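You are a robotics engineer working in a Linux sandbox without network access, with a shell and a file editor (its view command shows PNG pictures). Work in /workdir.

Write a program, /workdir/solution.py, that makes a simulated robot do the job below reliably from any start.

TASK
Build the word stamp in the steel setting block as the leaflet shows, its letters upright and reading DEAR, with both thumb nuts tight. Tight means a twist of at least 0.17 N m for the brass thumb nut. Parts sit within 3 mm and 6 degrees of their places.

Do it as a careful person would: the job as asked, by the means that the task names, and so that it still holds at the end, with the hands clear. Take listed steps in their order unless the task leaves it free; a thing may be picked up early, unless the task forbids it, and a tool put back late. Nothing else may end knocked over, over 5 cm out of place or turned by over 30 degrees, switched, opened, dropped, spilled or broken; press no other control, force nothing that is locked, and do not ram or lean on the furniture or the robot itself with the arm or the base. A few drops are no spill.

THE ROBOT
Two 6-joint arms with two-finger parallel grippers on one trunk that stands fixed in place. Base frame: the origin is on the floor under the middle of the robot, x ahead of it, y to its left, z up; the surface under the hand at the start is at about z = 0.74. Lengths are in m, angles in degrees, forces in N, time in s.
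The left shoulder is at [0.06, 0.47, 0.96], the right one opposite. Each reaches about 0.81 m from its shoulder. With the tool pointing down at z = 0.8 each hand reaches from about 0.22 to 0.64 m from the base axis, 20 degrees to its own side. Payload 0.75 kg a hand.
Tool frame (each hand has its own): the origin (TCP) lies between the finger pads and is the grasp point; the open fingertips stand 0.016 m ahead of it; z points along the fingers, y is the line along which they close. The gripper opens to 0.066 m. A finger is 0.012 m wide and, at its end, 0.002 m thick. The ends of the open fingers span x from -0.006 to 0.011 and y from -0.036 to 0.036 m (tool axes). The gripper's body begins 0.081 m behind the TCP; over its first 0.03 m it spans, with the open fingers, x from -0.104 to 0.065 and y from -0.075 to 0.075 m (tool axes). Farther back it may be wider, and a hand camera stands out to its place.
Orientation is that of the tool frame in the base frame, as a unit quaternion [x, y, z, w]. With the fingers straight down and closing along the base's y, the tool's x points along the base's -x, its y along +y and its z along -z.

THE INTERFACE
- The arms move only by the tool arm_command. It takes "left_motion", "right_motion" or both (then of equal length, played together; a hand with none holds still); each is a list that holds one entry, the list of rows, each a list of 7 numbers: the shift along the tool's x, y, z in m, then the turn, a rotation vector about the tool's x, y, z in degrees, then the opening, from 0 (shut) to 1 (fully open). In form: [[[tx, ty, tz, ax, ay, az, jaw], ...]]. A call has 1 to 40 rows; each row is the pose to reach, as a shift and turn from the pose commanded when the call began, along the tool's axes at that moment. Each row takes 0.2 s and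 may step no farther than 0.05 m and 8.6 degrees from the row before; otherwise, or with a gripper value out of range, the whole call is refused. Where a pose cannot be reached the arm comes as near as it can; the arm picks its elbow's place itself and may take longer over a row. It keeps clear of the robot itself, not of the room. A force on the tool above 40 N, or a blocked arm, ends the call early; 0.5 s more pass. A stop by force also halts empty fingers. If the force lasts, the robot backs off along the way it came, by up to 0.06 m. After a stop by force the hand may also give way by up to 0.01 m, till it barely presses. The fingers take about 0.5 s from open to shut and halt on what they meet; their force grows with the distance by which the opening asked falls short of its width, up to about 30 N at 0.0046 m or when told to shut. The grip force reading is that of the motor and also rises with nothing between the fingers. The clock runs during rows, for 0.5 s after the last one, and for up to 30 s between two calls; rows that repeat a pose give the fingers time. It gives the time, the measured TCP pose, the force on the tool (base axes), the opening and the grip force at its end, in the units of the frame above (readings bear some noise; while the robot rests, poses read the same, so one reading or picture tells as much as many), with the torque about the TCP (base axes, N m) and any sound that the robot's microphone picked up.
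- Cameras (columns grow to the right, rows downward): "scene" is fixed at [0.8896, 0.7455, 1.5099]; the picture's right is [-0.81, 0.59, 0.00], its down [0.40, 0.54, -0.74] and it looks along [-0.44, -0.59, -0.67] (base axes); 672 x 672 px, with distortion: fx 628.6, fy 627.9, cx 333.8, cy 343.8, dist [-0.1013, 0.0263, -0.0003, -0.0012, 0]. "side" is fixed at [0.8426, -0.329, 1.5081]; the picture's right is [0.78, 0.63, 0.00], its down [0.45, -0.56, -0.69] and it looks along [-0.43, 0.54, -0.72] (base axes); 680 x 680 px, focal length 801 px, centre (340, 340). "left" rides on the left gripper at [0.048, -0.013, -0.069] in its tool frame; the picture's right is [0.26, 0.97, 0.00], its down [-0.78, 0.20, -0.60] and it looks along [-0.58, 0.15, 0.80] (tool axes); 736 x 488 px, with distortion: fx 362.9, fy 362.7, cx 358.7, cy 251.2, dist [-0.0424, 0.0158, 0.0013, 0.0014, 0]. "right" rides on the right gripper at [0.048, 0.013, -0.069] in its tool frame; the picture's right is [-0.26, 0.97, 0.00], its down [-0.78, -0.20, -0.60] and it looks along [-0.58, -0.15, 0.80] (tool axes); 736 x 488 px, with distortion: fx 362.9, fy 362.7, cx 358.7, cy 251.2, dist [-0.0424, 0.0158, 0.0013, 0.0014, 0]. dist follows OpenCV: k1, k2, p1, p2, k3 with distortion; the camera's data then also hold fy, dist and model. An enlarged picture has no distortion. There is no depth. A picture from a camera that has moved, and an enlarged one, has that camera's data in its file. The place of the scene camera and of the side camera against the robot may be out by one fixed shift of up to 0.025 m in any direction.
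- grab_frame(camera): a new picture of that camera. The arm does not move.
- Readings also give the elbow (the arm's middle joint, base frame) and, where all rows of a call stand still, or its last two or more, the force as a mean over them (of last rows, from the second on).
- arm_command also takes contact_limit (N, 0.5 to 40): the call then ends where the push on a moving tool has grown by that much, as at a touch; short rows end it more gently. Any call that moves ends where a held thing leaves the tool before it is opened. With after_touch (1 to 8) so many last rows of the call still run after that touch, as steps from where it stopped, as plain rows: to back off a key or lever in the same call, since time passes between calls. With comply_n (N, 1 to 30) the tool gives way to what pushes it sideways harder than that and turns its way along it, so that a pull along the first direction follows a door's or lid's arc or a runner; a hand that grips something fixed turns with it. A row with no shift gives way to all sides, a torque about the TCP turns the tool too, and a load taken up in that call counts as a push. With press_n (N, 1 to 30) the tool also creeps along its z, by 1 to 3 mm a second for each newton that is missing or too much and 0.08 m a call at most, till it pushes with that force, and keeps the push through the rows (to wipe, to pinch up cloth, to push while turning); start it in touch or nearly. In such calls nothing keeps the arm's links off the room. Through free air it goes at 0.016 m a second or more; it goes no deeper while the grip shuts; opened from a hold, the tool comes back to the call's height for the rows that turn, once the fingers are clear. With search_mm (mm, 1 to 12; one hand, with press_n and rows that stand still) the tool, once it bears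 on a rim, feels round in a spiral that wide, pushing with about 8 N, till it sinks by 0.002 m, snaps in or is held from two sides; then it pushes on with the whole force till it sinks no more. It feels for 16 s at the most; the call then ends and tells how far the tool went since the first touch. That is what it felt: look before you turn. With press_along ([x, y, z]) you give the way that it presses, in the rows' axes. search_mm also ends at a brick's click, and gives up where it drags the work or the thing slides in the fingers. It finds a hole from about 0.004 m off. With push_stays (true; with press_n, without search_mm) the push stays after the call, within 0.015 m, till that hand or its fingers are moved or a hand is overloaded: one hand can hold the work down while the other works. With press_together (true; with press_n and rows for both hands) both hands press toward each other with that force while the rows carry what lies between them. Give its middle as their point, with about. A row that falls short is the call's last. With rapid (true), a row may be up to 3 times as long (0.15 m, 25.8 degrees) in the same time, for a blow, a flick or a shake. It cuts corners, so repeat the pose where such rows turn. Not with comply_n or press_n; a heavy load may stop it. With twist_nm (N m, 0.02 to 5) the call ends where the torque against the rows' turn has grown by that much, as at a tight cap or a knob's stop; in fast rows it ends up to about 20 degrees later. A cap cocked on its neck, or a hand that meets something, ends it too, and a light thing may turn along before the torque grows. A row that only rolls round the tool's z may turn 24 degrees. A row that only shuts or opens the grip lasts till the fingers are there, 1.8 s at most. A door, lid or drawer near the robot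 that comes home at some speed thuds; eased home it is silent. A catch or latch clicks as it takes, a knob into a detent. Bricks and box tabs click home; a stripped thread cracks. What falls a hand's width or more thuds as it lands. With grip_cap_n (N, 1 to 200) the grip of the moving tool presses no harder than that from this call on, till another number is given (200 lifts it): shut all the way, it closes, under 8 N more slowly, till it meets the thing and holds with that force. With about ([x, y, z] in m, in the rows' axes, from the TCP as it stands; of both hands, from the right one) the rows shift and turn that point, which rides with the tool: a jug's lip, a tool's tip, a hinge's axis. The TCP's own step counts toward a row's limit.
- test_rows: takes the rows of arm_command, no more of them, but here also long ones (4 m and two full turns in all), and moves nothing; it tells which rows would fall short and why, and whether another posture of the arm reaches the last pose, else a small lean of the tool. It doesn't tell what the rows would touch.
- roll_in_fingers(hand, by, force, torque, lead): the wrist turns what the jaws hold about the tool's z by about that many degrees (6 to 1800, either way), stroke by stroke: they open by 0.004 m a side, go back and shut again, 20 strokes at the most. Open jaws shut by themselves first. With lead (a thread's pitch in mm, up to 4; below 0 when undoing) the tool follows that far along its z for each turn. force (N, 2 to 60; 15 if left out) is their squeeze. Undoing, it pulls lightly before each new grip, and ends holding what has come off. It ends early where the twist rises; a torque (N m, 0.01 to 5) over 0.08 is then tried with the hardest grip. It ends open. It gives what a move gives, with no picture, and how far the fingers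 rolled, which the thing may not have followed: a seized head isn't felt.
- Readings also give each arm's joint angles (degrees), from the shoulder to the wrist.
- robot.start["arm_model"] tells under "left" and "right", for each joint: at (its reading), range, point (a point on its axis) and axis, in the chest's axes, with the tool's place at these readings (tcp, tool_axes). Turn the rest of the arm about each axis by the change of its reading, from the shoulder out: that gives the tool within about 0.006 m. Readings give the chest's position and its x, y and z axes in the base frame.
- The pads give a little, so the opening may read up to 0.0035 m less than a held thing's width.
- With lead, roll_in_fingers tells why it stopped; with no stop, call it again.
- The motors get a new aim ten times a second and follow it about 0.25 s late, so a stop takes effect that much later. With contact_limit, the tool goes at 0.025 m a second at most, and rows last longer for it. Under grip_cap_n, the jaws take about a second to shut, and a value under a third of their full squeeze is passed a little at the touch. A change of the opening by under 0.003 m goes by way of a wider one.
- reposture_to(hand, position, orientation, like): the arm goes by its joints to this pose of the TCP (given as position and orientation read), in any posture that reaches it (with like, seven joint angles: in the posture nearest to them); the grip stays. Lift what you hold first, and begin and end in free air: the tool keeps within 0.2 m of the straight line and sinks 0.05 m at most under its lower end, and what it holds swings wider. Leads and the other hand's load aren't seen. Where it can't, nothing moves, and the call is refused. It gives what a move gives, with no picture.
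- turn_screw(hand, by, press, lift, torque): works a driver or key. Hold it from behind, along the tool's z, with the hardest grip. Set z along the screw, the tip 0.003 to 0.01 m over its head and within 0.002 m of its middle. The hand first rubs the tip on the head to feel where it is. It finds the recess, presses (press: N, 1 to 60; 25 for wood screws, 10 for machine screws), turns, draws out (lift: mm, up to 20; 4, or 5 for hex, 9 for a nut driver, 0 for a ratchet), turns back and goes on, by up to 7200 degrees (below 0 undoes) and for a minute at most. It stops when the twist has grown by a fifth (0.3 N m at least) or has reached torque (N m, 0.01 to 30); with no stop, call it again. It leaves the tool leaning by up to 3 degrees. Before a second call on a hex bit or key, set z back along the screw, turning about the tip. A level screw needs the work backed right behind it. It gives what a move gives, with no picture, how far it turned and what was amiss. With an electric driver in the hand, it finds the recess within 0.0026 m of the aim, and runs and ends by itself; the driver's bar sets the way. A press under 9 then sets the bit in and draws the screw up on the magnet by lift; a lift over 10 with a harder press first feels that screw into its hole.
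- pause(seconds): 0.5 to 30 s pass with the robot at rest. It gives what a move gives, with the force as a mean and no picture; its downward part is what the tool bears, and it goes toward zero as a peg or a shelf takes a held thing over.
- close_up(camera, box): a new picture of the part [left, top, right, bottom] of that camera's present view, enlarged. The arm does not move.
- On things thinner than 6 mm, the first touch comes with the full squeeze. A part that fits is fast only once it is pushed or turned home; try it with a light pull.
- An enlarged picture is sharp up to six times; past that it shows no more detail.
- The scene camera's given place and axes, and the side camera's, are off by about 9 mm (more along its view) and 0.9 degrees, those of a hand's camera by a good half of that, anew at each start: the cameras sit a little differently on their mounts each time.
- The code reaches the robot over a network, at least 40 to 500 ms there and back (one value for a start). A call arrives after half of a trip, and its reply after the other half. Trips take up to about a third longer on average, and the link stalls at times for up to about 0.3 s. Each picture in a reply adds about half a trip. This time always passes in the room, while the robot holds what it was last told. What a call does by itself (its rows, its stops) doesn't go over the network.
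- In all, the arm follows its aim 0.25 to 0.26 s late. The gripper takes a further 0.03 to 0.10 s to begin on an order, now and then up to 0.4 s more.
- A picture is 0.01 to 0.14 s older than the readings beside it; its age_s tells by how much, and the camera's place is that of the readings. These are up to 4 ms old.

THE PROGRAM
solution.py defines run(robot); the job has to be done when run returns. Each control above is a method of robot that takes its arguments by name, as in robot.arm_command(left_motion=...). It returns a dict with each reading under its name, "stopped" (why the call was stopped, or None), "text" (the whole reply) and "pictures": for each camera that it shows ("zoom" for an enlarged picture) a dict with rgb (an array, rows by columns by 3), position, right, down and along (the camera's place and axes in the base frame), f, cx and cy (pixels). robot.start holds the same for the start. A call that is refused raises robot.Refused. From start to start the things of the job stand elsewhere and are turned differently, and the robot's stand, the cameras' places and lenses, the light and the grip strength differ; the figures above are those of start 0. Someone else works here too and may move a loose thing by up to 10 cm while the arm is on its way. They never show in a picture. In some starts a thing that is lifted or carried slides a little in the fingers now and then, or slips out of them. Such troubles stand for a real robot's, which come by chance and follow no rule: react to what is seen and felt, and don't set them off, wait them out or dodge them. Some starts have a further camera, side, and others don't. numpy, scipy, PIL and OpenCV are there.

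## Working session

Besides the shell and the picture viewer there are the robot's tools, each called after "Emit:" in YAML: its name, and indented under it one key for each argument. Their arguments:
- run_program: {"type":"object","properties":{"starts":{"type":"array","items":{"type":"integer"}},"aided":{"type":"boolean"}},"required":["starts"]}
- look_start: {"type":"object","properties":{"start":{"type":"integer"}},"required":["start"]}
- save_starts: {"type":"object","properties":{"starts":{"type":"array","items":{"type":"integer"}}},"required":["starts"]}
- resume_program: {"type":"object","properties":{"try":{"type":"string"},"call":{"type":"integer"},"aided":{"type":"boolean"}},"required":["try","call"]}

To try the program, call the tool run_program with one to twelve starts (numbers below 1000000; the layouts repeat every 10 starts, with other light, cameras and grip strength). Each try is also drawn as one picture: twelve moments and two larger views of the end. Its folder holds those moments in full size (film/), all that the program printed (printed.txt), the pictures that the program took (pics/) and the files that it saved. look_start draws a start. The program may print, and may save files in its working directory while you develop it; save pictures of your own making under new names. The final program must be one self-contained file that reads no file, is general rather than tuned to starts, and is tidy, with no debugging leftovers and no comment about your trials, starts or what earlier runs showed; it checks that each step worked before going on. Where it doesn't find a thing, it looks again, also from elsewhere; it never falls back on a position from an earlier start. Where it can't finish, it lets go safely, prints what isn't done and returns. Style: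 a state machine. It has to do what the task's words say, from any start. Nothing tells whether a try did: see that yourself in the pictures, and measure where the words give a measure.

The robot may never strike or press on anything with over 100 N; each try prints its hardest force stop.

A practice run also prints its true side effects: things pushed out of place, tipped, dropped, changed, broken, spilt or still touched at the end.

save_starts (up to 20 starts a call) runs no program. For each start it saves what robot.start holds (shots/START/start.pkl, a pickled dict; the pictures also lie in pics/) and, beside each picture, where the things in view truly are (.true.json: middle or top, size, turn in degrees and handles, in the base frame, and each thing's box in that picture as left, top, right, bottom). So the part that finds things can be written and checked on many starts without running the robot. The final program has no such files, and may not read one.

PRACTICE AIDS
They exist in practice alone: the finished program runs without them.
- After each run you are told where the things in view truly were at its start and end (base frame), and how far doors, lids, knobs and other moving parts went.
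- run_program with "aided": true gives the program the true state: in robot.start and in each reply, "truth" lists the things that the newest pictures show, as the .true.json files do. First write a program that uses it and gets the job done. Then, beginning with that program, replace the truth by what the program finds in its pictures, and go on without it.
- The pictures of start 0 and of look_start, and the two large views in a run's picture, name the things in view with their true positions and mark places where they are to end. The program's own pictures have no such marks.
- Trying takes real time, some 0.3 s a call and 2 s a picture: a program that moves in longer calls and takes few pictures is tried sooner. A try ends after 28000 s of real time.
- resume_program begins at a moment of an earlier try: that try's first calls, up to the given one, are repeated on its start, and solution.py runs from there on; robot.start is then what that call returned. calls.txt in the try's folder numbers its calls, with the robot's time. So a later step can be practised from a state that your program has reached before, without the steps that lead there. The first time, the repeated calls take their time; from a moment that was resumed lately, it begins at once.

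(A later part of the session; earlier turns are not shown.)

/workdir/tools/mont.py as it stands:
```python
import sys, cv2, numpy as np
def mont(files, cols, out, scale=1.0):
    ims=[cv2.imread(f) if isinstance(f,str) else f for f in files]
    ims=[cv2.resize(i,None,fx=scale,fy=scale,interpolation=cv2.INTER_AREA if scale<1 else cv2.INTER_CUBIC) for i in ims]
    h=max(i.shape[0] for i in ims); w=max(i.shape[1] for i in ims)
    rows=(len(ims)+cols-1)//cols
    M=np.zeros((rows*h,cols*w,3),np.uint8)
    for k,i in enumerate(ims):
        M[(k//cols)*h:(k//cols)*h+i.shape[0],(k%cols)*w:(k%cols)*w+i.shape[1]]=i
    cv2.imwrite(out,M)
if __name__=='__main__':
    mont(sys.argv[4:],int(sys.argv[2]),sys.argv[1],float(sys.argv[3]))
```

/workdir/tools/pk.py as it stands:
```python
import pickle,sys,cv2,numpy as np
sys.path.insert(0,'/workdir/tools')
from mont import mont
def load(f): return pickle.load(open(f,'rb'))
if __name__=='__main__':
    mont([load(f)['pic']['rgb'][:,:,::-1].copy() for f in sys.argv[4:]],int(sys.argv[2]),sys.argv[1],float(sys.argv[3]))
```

Emit:
run_program:
  starts: [12]

```text
start 12: the program ran to its end; ended at 35 s after 41 calls; force stops 0; side effects: none; picture: runs/008_start12/film.png
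truly, at the start (base frame, m): steel setting block middle [0.478, 0.066, 0.748], turned -94.0 degrees; letter frame middle [0.398, 0.099, 0.765], turned -82.0 degrees; letter block middle [0.457, -0.046, 0.756], turned -80.0 degrees; letter block middle [0.48, 0.241, 0.756], turned 50.0 degrees; letter block middle [0.394, 0.221, 0.756], turned 143.0 degrees; letter block middle [0.457, 0.192, 0.756], turned 176.0 degrees; red stamp handle middle [0.315, 0.123, 0.768], turned -101.0 degrees; brass thumb nut middle [0.394, -0.058, 0.747], turned -11.0 degrees; brass thumb nut middle [0.388, -0.124, 0.747], turned -10.0 degrees; white end cap middle [0.315, -0.215, 0.75], turned 90.0 degrees; teal cipher disc middle [0.39, -0.205, 0.746], turned 12.0 degrees; yellow cipher disc middle [0.47, -0.205, 0.746], turned 137.0 degrees; steel knurled nut middle [0.312, -0.29, 0.747], turned 90.0 degrees; red cipher disc middle [0.39, -0.285, 0.746], turned -176.0 degrees; pencil middle [0.621, -0.039, 0.827], turned 91.0 degrees; colored pencil middle [0.621, -0.031, 0.826], turned 90.0 degrees
truly, at the end (base frame, m): steel setting block middle [0.478, 0.066, 0.748], turned -94.0 degrees; letter frame middle [0.398, 0.099, 0.765], turned -82.0 degrees; letter block middle [0.457, -0.046, 0.756], turned -80.0 degrees; letter block middle [0.48, 0.241, 0.756], turned 50.0 degrees; letter block middle [0.394, 0.221, 0.756], turned 143.0 degrees; letter block middle [0.457, 0.192, 0.756], turned 176.0 degrees; red stamp handle middle [0.315, 0.123, 0.768], turned -101.0 degrees; brass thumb nut middle [0.394, -0.058, 0.747], turned -11.0 degrees; brass thumb nut middle [0.388, -0.124, 0.747], turned -10.0 degrees; steel knurled nut middle [0.312, -0.29, 0.747], turned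 90.0 degrees; used-up tape core middle [0.545, 0.22, 0.749], turned 90.0 degrees; white end cap middle [0.315, -0.215, 0.75], turned 90.0 degrees; tape spool middle [0.617, 0.062, 0.784], turned 160.0 degrees; tape roll middle [0.621, 0.06, 0.783], turned 160.0 degrees; red cipher disc middle [0.39, -0.285, 0.746], turned -176.0 degrees; colored pencil middle [0.621, -0.023, 0.827], turned 89.0 degrees
truly, parts that move: ink pad lid turns from 0 (shut) to 178 (open) degrees: 178 at the start, 178 to 178 on the way, 178 at the end
```

```bash
cd /workdir; R=runs/008_start12; python3 tools/pk.py view/a.png 3 0.7 $R/{w0E,w1A,w2R,w3D,w5n,w6h,leaf0,leaf1,leaf2}.pkl
```

```text
(no output)
```

View /workdir/view/a.png

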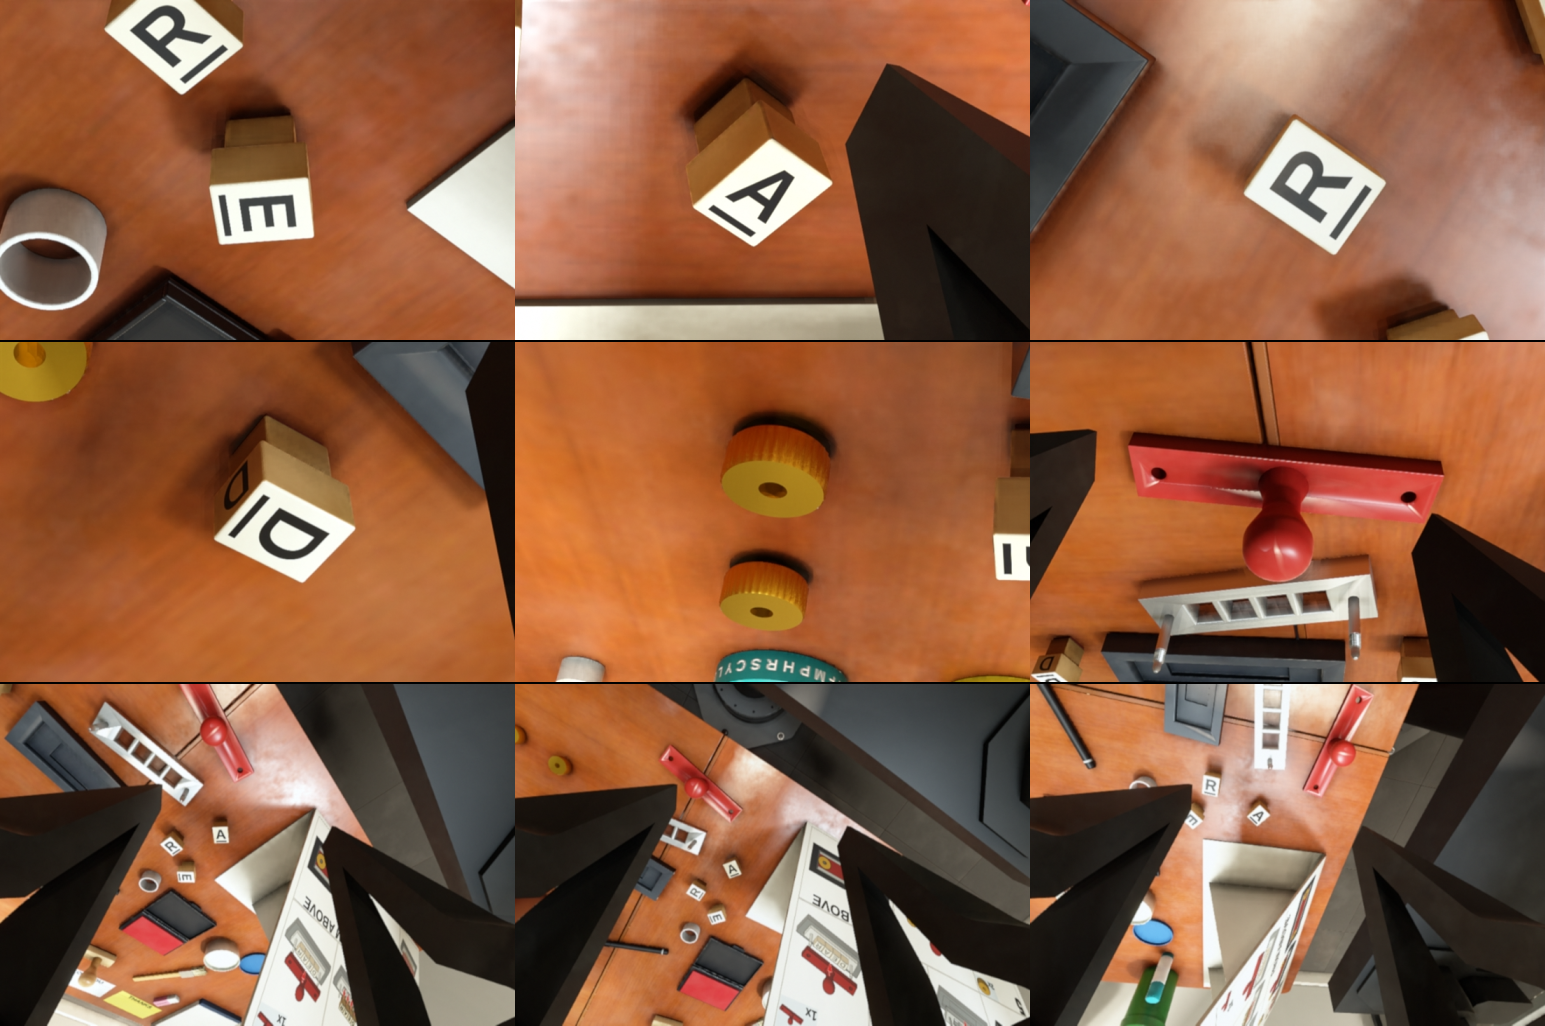

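```bash
cd /workdir; ls; ls src tools exp runs; cat src/a_geom.py
```

```text
exp
pics
runs
shots
solution.py
src
start0
tools
view
exp:
base.py
dims.py
err.py
err2.py
err3.py
fing.py
fing2.py
tt12.pkl
tt2.pkl
tt22.pkl

runs:
002_start16
003_start1
004_start11
005_start11
005_start21
006_start6
007_start12
007_start2
007_start22
008_start12

src:
a_geom.py
b_vision.py

tools:
dev.py
mont.py
pk.py
import cv2
import numpy as np
from scipy.spatial import ConvexHull
from scipy.spatial.transform import Rotation

MM = 1e-3
UP = np.array([0.0, 0.0, 1.0])


# ---------------------------------------------------------------- geometry

def pose(rot=None, at=(0, 0, 0)):
    out = np.eye(4)
    if rot is not None:
        out[:3, :3] = rot
    out[:3, 3] = at
    return out


def shift(x=0.0, y=0.0, z=0.0):
    return pose(None, (x, y, z))


def rotation(vector):
    return cv2.Rodrigues(np.asarray(vector, float))[0]


def rotvec(rot):
    return Rotation.from_matrix(rot[:3, :3]).as_rotvec()


def turn(axis, degrees):
    return pose(rotation(np.eye(3)['xyz'.index(axis)] * np.radians(degrees)))


def inv(t):
    return pose(t[:3, :3].T, -t[:3, :3].T @ t[:3, 3])


def apply(t, points):
    return np.asarray(points, float) @ t[:3, :3].T + t[:3, 3]


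def unit(v):
    v = np.asarray(v, float)
    return v / np.maximum(np.linalg.norm(v, axis=-1, keepdims=True), 1e-12)


def wrap(degrees, period=360.0):
    return (degrees + period / 2) % period - period / 2


def yaw_of(t):
    return np.degrees(np.arctan2(t[1, 0] - t[0, 1], t[0, 0] + t[1, 1]))


def angle_between(a, b):
    return np.degrees(np.arccos(np.clip(unit(a) @ unit(b), -1, 1)))


def swing(a, b):
    """The smallest rotation that takes direction a to direction b."""
    axis = np.cross(unit(a), unit(b))
    return rotation(unit(axis) * np.radians(angle_between(a, b)))


def step_of(t):
    """A pose as six numbers: shift and rotation vector."""
    return np.r_[t[:3, 3], rotvec(t)]


def pose_of(step):
    return pose(rotation(step[3:]), step[:3])


class Solid:
    """A convex body, used to tell what hides what."""

    def __init__(self, points):
        self.points = np.asarray(points, float)
        self.planes = np.unique(np.round(ConvexHull(self.points).equations, 6), axis=0)

    def hides(self, eye, points, margin):
        """Which of the points lie behind the body, grown by margin, as seen from eye."""
        at_eye = self.planes[:, :3] @ eye + self.planes[:, 3] - margin
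        rate = (points - eye) @ self.planes[:, :3].T
        with np.errstate(divide='ignore', invalid='ignore'):
            cross = -at_eye / rate
        enter = np.where(rate < 0, cross, -np.inf).max(axis=1)
        leave = np.where(rate >= 0, np.nan_to_num(cross, nan=np.inf), np.inf).min(axis=1)
        return np.maximum(enter, 0) < np.minimum(leave, 1)


def box(x0, x1, y0, y1, z0, z1):
    return Solid([(x * MM, y * MM, z * MM) for x in (x0, x1) for y in (y0, y1) for z in (z0, z1)])


def drum(x, radius, z0, z1, top_radius=None):
    around = np.linspace(0, 2 * np.pi, 16, endpoint=False)
    rings = ((radius, z0), (top_radius or radius, z1))
    return Solid([np.array([x + r * np.cos(a), r * np.sin(a), z]) * MM for r, z in rings for a in around])


def outline(corners, z):
    """The closed chain of edges through corners (x, y) at height z."""
    points = [(x, y, z) for x, y in corners]
    return [(points[i - 1], points[i]) for i in range(len(points))]


def rectangle(length, width, z, x=0.0):
    return outline([(x + i * length / 2, j * width / 2) for i, j in ((-1, -1), (1, -1), (1, 1), (-1, 1))], z)


def uprights(length, width, z0, z1):
    return [((i * length / 2, j * width / 2, z0), (i * length / 2, j * width / 2, z1))
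            for i in (-1, 1) for j in (-1, 1)]


class Shape:
    """What a camera can see of a part, given in mm, with the origin in the middle of its foot.

    lines: straight edges; rings: level circles (x, z, radius); rods: upright round bodies whose
    flanks show (x, radius, z0, z1); balls: (z, radius); solids: convex bodies that hide edges.
    """

    def __init__(self, lines=(), rings=(), rods=(), balls=(), solids=()):
        self.lines = np.array(lines, float).reshape(-1, 2, 3) * MM
        self.rings, self.rods, self.balls = (np.array(v, float) * MM for v in (rings, rods, balls))
        self.solids = list(solids)

    def pieces(self, eye, length):
        """The edges as seen from eye, cut into pieces of about this length: middles and half spans."""
        lines = list(self.lines)
        for x, radius, z0, z1 in self.rods:
            toward = eye[:2] - (x, 0)
            spread = np.arccos(min(1.0, radius / max(np.linalg.norm(toward), 1e-9)))
            for a in np.arctan2(toward[1], toward[0]) + np.array([spread, -spread]):
                lines.append(np.array([(x + radius * np.cos(a), radius * np.sin(a), z) for z in (z0, z1)]))
        circles = [(np.array([x, 0, z]), radius, np.eye(3)[0], np.eye(3)[1]) for x, z, radius in self.rings]
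        for z, radius in self.balls:
            toward = eye - (0, 0, z)
            sine = radius / np.linalg.norm(toward)
            across = unit(np.cross(toward, (0.3, 0.9, 0.1)))
            circles.append(((0, 0, z) + toward * sine ** 2, radius * np.sqrt(1 - sine ** 2),
                            across, np.cross(unit(toward), across)))
        middles, spans = [], []
        for a, b in lines:
            count = max(1, int(round(np.linalg.norm(b - a) / length)))
            middles.append(a + (b - a) * ((np.arange(count) + 0.5) / count)[:, None])
            spans.append(np.tile((b - a) / count * 0.36, (count, 1)))
        for centre, radius, e1, e2 in circles:
            count = max(10, int(round(2 * np.pi * radius / length)))
            a = np.linspace(0, 2 * np.pi, count, endpoint=False)[:, None]
            middles.append(centre + radius * (np.cos(a) * e1 + np.sin(a) * e2))
            spans.append(radius * min(0.12, 2.2 / count) * (np.cos(a) * e2 - np.sin(a) * e1))
        return np.vstack(middles), np.vstack(spans)
```

```bash
cd /workdir; cat src/b_vision.py; cat tools/dev.py; cat exp/base.py
```

```text
# ---------------------------------------------------------------- pictures and edge fitting

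class Picture:
    """One picture with its lens. Points are given in the camera's own frame."""

    def __init__(self, data):
        self.rgb = np.asarray(data['rgb'], np.float32)
        self.height, self.width = self.rgb.shape[:2]
        self.f = np.array([data['f'], data.get('fy', data['f'])], float)
        self.centre = np.array([data['cx'], data['cy']], float) - 0.5
        self.dist = np.array(data.get('dist', np.zeros(5)), float)
        axes = np.array([data['right'], data['down'], data['along']], float).T
        self.given = pose(Rotation.from_matrix(axes).as_matrix(), data['position'])
        self.smooth = cv2.GaussianBlur(self.rgb, (0, 0), 0.6)
        self.tensors = {}

    def pixels(self, points):
        depth = np.maximum(points[..., 2], 1e-4)
        x, y = points[..., 0] / depth, points[..., 1] / depth
        k1, k2, p1, p2, k3 = self.dist
        r2 = np.minimum(x * x + y * y, 2.5)
        gain = 1 + r2 * (k1 + r2 * (k2 + r2 * k3))
        u = x * gain + 2 * p1 * x * y + p2 * (r2 + 2 * x * x)
        v = y * gain + 2 * p2 * x * y + p1 * (r2 + 2 * y * y)
        return np.stack([u, v], axis=-1) * self.f + self.centre

    def rays(self, pixels):
        lens = np.array([[self.f[0], 0, self.centre[0]], [0, self.f[1], self.centre[1]], [0, 0, 1]])
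        flat = cv2.undistortPoints(np.asarray(pixels, float).reshape(-1, 1, 2), lens, self.dist)[:, 0]
        return np.c_[flat, np.ones(len(flat))]

    def inside(self, pixels, margin=3):
        u, v = pixels[..., 0], pixels[..., 1]
        return (u > margin) & (u < self.width - 1 - margin) & (v > margin) & (v < self.height - 1 - margin)

    def sample(self, pixels, image=None):
        grid = np.asarray(pixels, np.float32)
        flat = grid.reshape(grid.shape[0], -1, 2)
        image = self.smooth if image is None else image
        out = cv2.remap(image, flat, None, cv2.INTER_LINEAR, borderMode=cv2.BORDER_REPLICATE)
        return out.reshape(grid.shape[:-1] + image.shape[2:])


def unhidden(points, bodies):
    """Which points (camera frame) are behind none of bodies: (solids, pose in the camera, margin)."""
    seen = points[:, 2] > 0.01
    for solids, place, margin in bodies:
        back = inv(place)
        local = apply(back, points)
        for solid in solids:
            seen &= ~solid.hides(back[:3, 3], local, margin)
    return seen


class Edges:
    """The visible edge pieces of a shape at a guessed pose, and the steps in the picture near each."""

    def __init__(self, picture, shape, place, others, reach, piece_px=11):
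        self.picture = picture
        eye = inv(place)[:3, 3]
        length = np.clip(piece_px * np.linalg.norm(eye - (0, 0, 0.015)) / picture.f[0], 1.5 * MM, 8 * MM)
        self.length = length
        middles, spans = shape.pieces(eye, length)
        bodies = [(shape.solids, place, -0.3 * MM)] + list(others)
        ends = [apply(place, middles + k * spans) for k in (-1, 1)]
        first, last = picture.pixels(ends[0]), picture.pixels(ends[1])
        keep = picture.inside(first) & picture.inside(last) & (np.linalg.norm(last - first, axis=1) > 1.5)
        keep &= unhidden(ends[0], bodies) & unhidden(ends[1], bodies)
        self.index = np.flatnonzero(keep)
        self.points = middles[keep]
        self.count = len(self.points)
        if not self.count:
            return
        self.origin = picture.pixels(apply(place, self.points))
        half = (last - first)[keep] / 2
        self.normal = unit(half[:, ::-1] * (1, -1))
        self.offsets = np.arange(-reach, reach + 0.25, 0.5)
        wide = np.arange(-reach - 1, reach + 1.25, 0.5)
        grid = (self.origin[:, None, None] + wide[None, :, None, None] * self.normal[:, None, None]
                + np.linspace(-1, 1, 7)[None, None, :, None] * half[:, None, None])
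        profile = picture.sample(grid).mean(axis=2)
        step = np.linalg.norm(profile[:, 4:] - profile[:, :-4], axis=2)
        self.step = step / (25 + 0.35 * (profile[:, 4:] + profile[:, :-4]).mean(axis=2) / 2)
        middle, before, after = self.step[:, 1:-1], self.step[:, :-2], self.step[:, 2:]
        peak = (middle > before) & (middle >= after) & (middle > 0.08)
        self.strength = np.where(peak, middle / (middle + 0.35), 0)
        bend = np.minimum(before - 2 * middle + after, -1e-6)
        self.peaks = self.offsets[1:-1] + 0.5 * np.clip(0.5 * (before - after) / bend, -1, 1)

    def moved(self, points):
        """How far along their normals the pieces lie from where they were sought (camera frame)."""
        return ((self.picture.pixels(points) - self.origin) * self.normal).sum(axis=-1)

    def rates(self, place):
        """Pixels along the normals for each of the six small moves of the shape in its own frame."""
        now = self.moved(apply(place, self.points))
        return np.stack([(self.moved(apply(place @ pose_of(d), self.points)) - now) / 1e-5
                         for d in np.eye(6) * 1e-5], axis=1), now

    def match(self, now, sigma):
        """For each piece the way to the likeliest step in the picture, and its weight."""
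        gap = self.peaks - now[:, None]
        score = self.strength / (1 + (gap / sigma) ** 2) ** 2
        best = score.argmax(axis=1)
        rows = np.arange(self.count)
        return gap[rows, best], score[rows, best]
import sys,json,pickle,glob
sys.path.insert(0,'/workdir/tools')
from mont import mont
for f in sorted(glob.glob('/workdir/src/[a-y]_*.py')): exec(compile(open(f).read(),f,'exec'))
np.set_printoptions(precision=3,suppress=True,linewidth=170)
def loadpic(base):
    d=json.load(open(base+'.json')); d['rgb']=cv2.imread(base+'.png')[:,:,::-1]; return Picture(d)
def loadpk(f):
    d=pickle.load(open(f,'rb')); return Picture(d['pic']),d['r']
def truepose(x,y,yaw,z=0.74): return shift(x,y,z)@turn('z',yaw)
def draw(pic,items,scale=1,others=(),img=None):
    im=cv2.resize(pic.rgb[:,:,::-1].astype(np.uint8),None,fx=scale,fy=scale,interpolation=cv2.INTER_CUBIC) if img is None else img
    im=np.ascontiguousarray(im)
    for shape,place in items:
        e=Edges(pic,shape,place,others,3,piece_px=7)
        if not e.count: continue
        g,w=e.match(np.zeros(e.count),1.0)
        for p,ww in zip(e.origin,w):
            cv2.circle(im,tuple(int(round(v*16)) for v in (p+.5)*scale-.5),18,(0,255,0) if ww>0.15 else (255,0,255),-1,cv2.LINE_AA,4)
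    return im
def pnp(pic,obj,px):
    ok,r,t=cv2.solvePnP(np.array(obj,float)*MM,pic.rays(px)[:,:2].copy(),np.eye(3),None,flags=cv2.SOLVEPNP_SQPNP)
    return pose(rotation(r.ravel()),t.ravel())
def hit(pic,place,px,z):
    B=inv(place); d=pic.rays(px)@B[:3,:3].T; o=B[:3,3]
    return (o+d*((z*MM-o[2])/d[:,2])[:,None])/MM
def tri(obs):
    A=np.zeros((3,3));b=np.zeros(3)
    for pic,place,px in obs:
        B=inv(place); d=unit(pic.rays([px])[0]@B[:3,:3].T); M=np.eye(3)-np.outer(d,d); A+=M;b+=M@B[:3,3]
    return np.linalg.solve(A,b)/MM
def height(pic,place,px,xy):
    B=inv(place); d=pic.rays([px])[0]@B[:3,:3].T; o=B[:3,3]/MM
    t=((np.array(xy)-o[:2])@d[:2])/(d[:2]@d[:2]); return o[2]+t*d[2]
def bundle(build,x0,sig,rounds=((12,5),(8,3),(5,1.5),(4,1),(4,0.7)),xprior=None,verbose=True):
    """build(x)->list of (pic,shape,place,others); generic robust fit with numeric derivatives"""
    x=np.array(x0,float); sig=np.array(sig,float); xp=x.copy() if xprior is None else np.array(xprior,float)
    for reach,sigma in rounds:
        items=build(x); E=[Edges(p,s,T,o,reach) for p,s,T,o in items]
        def now(x):
            out=[]
            for e,(p,s,T,o) in zip(E,build(x)):
                if not e.count: out.append(np.zeros(0)); continue
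                m=s.pieces(inv(T)[:3,3],e.length)[0]
                out.append(e.moved(apply(T,m[np.minimum(e.index,len(m)-1)])))
            return np.concatenate(out)
        n0=now(x); J=np.stack([(now(x+np.eye(len(x))[k]*1e-4)-n0)/1e-4 for k in range(len(x))],1)
        J[np.abs(J).max(1)>500]=0
        d=np.zeros(len(x))
        for it in range(6):
            cur=n0+J@d; g=[];w=[];k=0
            for e in E:
                if e.count:
                    a,b=e.match(cur[k:k+e.count],sigma); g.append(a);w.append(b);k+=e.count
            g=np.concatenate(g);w=np.concatenate(w)
            H=J.T@(J*w[:,None])/0.25+np.diag(1/sig**2)
            d+=np.linalg.solve(H,J.T@(w*g)/0.25+(xp-x-d)/sig**2)
        x+=d
    if verbose: print('n',len(g),'inl',(np.abs(g)<1).mean().round(2),'rms',np.sqrt((w*g*g).sum()/w.sum()).round(2))
    return x,np.sqrt(np.diag(np.linalg.inv(H)))
def P6(v): return pose_of(np.r_[np.array(v[:3])*MM,np.radians(v[3:6])])
def toolof(r,side): return pose(Rotation.from_quat(r[side+'_orientation']).as_matrix(),r[side+'_position'])
import itertools
MOUNT={'left':pose_of(np.array([0.0477,-0.0127,-0.0693,-0.54357,-0.41798,1.26431])),'right':pose_of(np.array([0.0477,0.0127,-0.0693,-0.44728,-0.58234,1.75978]))}
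def devfingers(w):
    S=[]
    for sg in (-1,1):
        pts=[(6,0,16),(-4,0,16),(6,1.7,16),(-4,1.7,16),(16.5,4.6,-34),(16.5,22,-34),(-21,4.6,-34),(-21,22,-34),(-30,7,-60),(-30,26,-60)]
        S.append(Solid([np.array([x,sg*(w/2+y),z])*MM for x,y,z in pts]))
        S.append(Solid([np.array([x,sg*(w/2+y),z])*MM for x,y,z in [(16.5,4.6,-34),(16.5,22,-34),(26,6,-46),(26,26,-46),(26,7,-60),(26,26,-60),(0,7,-60),(0,26,-60)]]))
    return S
def coarse(p,shape,X,others,span=30,step=2,yaws=(-6,-3,0,3,6),scales=(-.06,-.03,0,.03,.06)):
    px=step*MM*p.f[0]/np.linalg.norm(X[:3,3])
    g=cv2.GaussianBlur(p.rgb,(0,0),max(1,px/3)); n=25+.35*g.mean(2,keepdims=True)
    gx=cv2.Sobel(g,-1,1,0)/n/4*max(1,px/3);gy=cv2.Sobel(g,-1,0,1)/n/4*max(1,px/3)
    xx,yy,xy=[cv2.GaussianBlur(v.sum(2),(0,0),max(1,px/3)) for v in (gx*gx,gy*gy,gx*gy)]
    F=np.dstack([xx-yy,2*xy])/(xx+yy+.05)[...,None]
    eye=inv(X)[:3,3]; m,sp=shape.pieces(eye,3*MM); k=unhidden(apply(X,m),[(shape.solids,X,-.3*MM)]); m,sp=m[k],sp[k]
    D=np.array([(a,b,0) for a in np.arange(-span,span+.1,step) for b in np.arange(-span,span+.1,step)])*MM
    best=(-9,None)
    for y in yaws:
      for s in scales:
        Y=pose(X[:3,:3],X[:3,3]*(1+s))@turn('z',y)
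        t=unit(p.pixels(apply(Y,m+sp))-p.pixels(apply(Y,m-sp))); c=np.c_[t[:,1]**2-t[:,0]**2,-2*t[:,0]*t[:,1]]
        u=p.pixels(apply(Y,m[None]+D[:,None])); sc=((p.sample(u,F.astype(np.float32))*c).sum(2)*p.inside(u)).mean(1)
        if sc.max()>best[0]: best=(sc.max(),Y@shift(*D[sc.argmax()]))
    return best[1]
import numpy as np, cv2, time, pickle
from scipy.spatial.transform import Rotation as Rot
np.set_printoptions(precision=4,suppress=True,linewidth=160)
def Rz(d): return Rot.from_euler('z',d,degrees=True).as_matrix()
def Ry(d): return Rot.from_euler('y',d,degrees=True).as_matrix()
DOWN=np.diag([-1.,1,-1])
class Arm:
    def __init__(s,robot,side):
        s.robot=robot; s.side=side; s.r=robot.start; s.jaw=1.0; s.log=[]
    @property
    def p(s): return np.array(s.r[s.side+'_position'])
    @property
    def R(s): return Rot.from_quat(s.r[s.side+'_orientation']).as_matrix()
    @property
    def q(s): return np.array(s.r[s.side+'_joint angles'])
    @property
    def f(s): return np.array(s.r[s.side+'_ft_force'])
    def rel(s,dp,dR=None,jaw=None,step=0.03,hold=0,**kw):
        R=s.R
        t=R.T@np.asarray(dp,float)
        w=np.zeros(3) if dR is None else Rot.from_matrix(R.T@dR@R).as_rotvec(degrees=True)
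        n=int(max(1,np.ceil(np.linalg.norm(t)/step),np.ceil(np.linalg.norm(w)/8)))
        if jaw is not None: s.jaw=jaw
        rows=[[*(t*k/n),*(w*k/n),s.jaw] for k in range(1,n+1)]
        rows+= [rows[-1]]*hold
        rows=[[float(v) for v in r] for r in rows]
        s.r=s.robot.arm_command(**{s.side+'_motion':[rows]},**kw)
        if s.r['stopped']: print('STOP',s.r['stopped'])
        return s.r
    def go(s,p,R,it=2,**kw):
        for i in range(it):
            s.rel(np.array(p)-s.p,R@s.R.T,**kw)
    def shot(s,name,box=None,cam=None):
        cam=cam or s.side
        r=s.robot.grab_frame(camera=cam) if box is None else s.robot.close_up(camera=cam,box=box)
        pic=r['pictures'][cam if box is None else 'zoom']
        pickle.dump(dict(pic=pic,r={k:v for k,v in s.r.items() if k not in('pictures',)},side=s.side),open(name+'.pkl','wb'))
        return pic
J6=[0,1,3,4,5,6]
def pose(R,p):
    T=np.eye(4);T[:3,:3]=R;T[:3,3]=p;return T
class Kin:
    def __init__(s,start,side):
        m=start['arm_model'][side]
        C=np.array(start['chest axes']); c=np.array(start['chest position'])
        C=np.eye(3); c=np.array([0,0,round(c[2],2)])
        s.q0=np.array(m['at'])[J6]; s.pt=np.array(m['point'])[J6]@C+c; s.ax=np.array(m['axis'])[J6]@C
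        s.ax/=np.linalg.norm(s.ax,axis=1)[:,None]
        u,_,v=np.linalg.svd(np.array(m['tool_axes']).T)
        s.T0=pose(u@v,np.array(m['tcp'])@C+c); s.lim=np.array(m['range'])[J6]
    def chain(s,q):
        T=np.eye(4);P=[];W=[]
        for j in range(6):
            P.append(T[:3,:3]@s.pt[j]+T[:3,3]);W.append(T[:3,:3]@s.ax[j])
            R=cv2.Rodrigues(s.ax[j]*np.radians(q[j]-s.q0[j]))[0]
            T=T@pose(R,s.pt[j]-R@s.pt[j])
        return T@s.T0,np.array(P),np.array(W)
    def fk(s,q): return s.chain(q)[0]
    def jac(s,q):
        T,P,W=s.chain(q); return np.vstack([np.cross(W,T[:3,3]-P).T,W.T])
    def ik(s,T,q):
        q=np.array(q,float)
        for i in range(60):
            F=s.fk(q); e=np.r_[T[:3,3]-F[:3,3],cv2.Rodrigues(T[:3,:3]@F[:3,:3].T)[0].ravel()]
            if np.abs(e).max()<1e-7: break
            J=s.jac(q); d=np.degrees(np.linalg.solve(J.T@J+1e-6*np.eye(6),J.T@e))
            q+=d*min(1,15/np.abs(d).max())
        return q
def rowof(Tc,T,jaw):
    D=np.linalg.inv(Tc)@T
    return [float(v) for v in [*D[:3,3],*Rot.from_matrix(D[:3,:3]).as_rotvec(degrees=True),jaw]]
```

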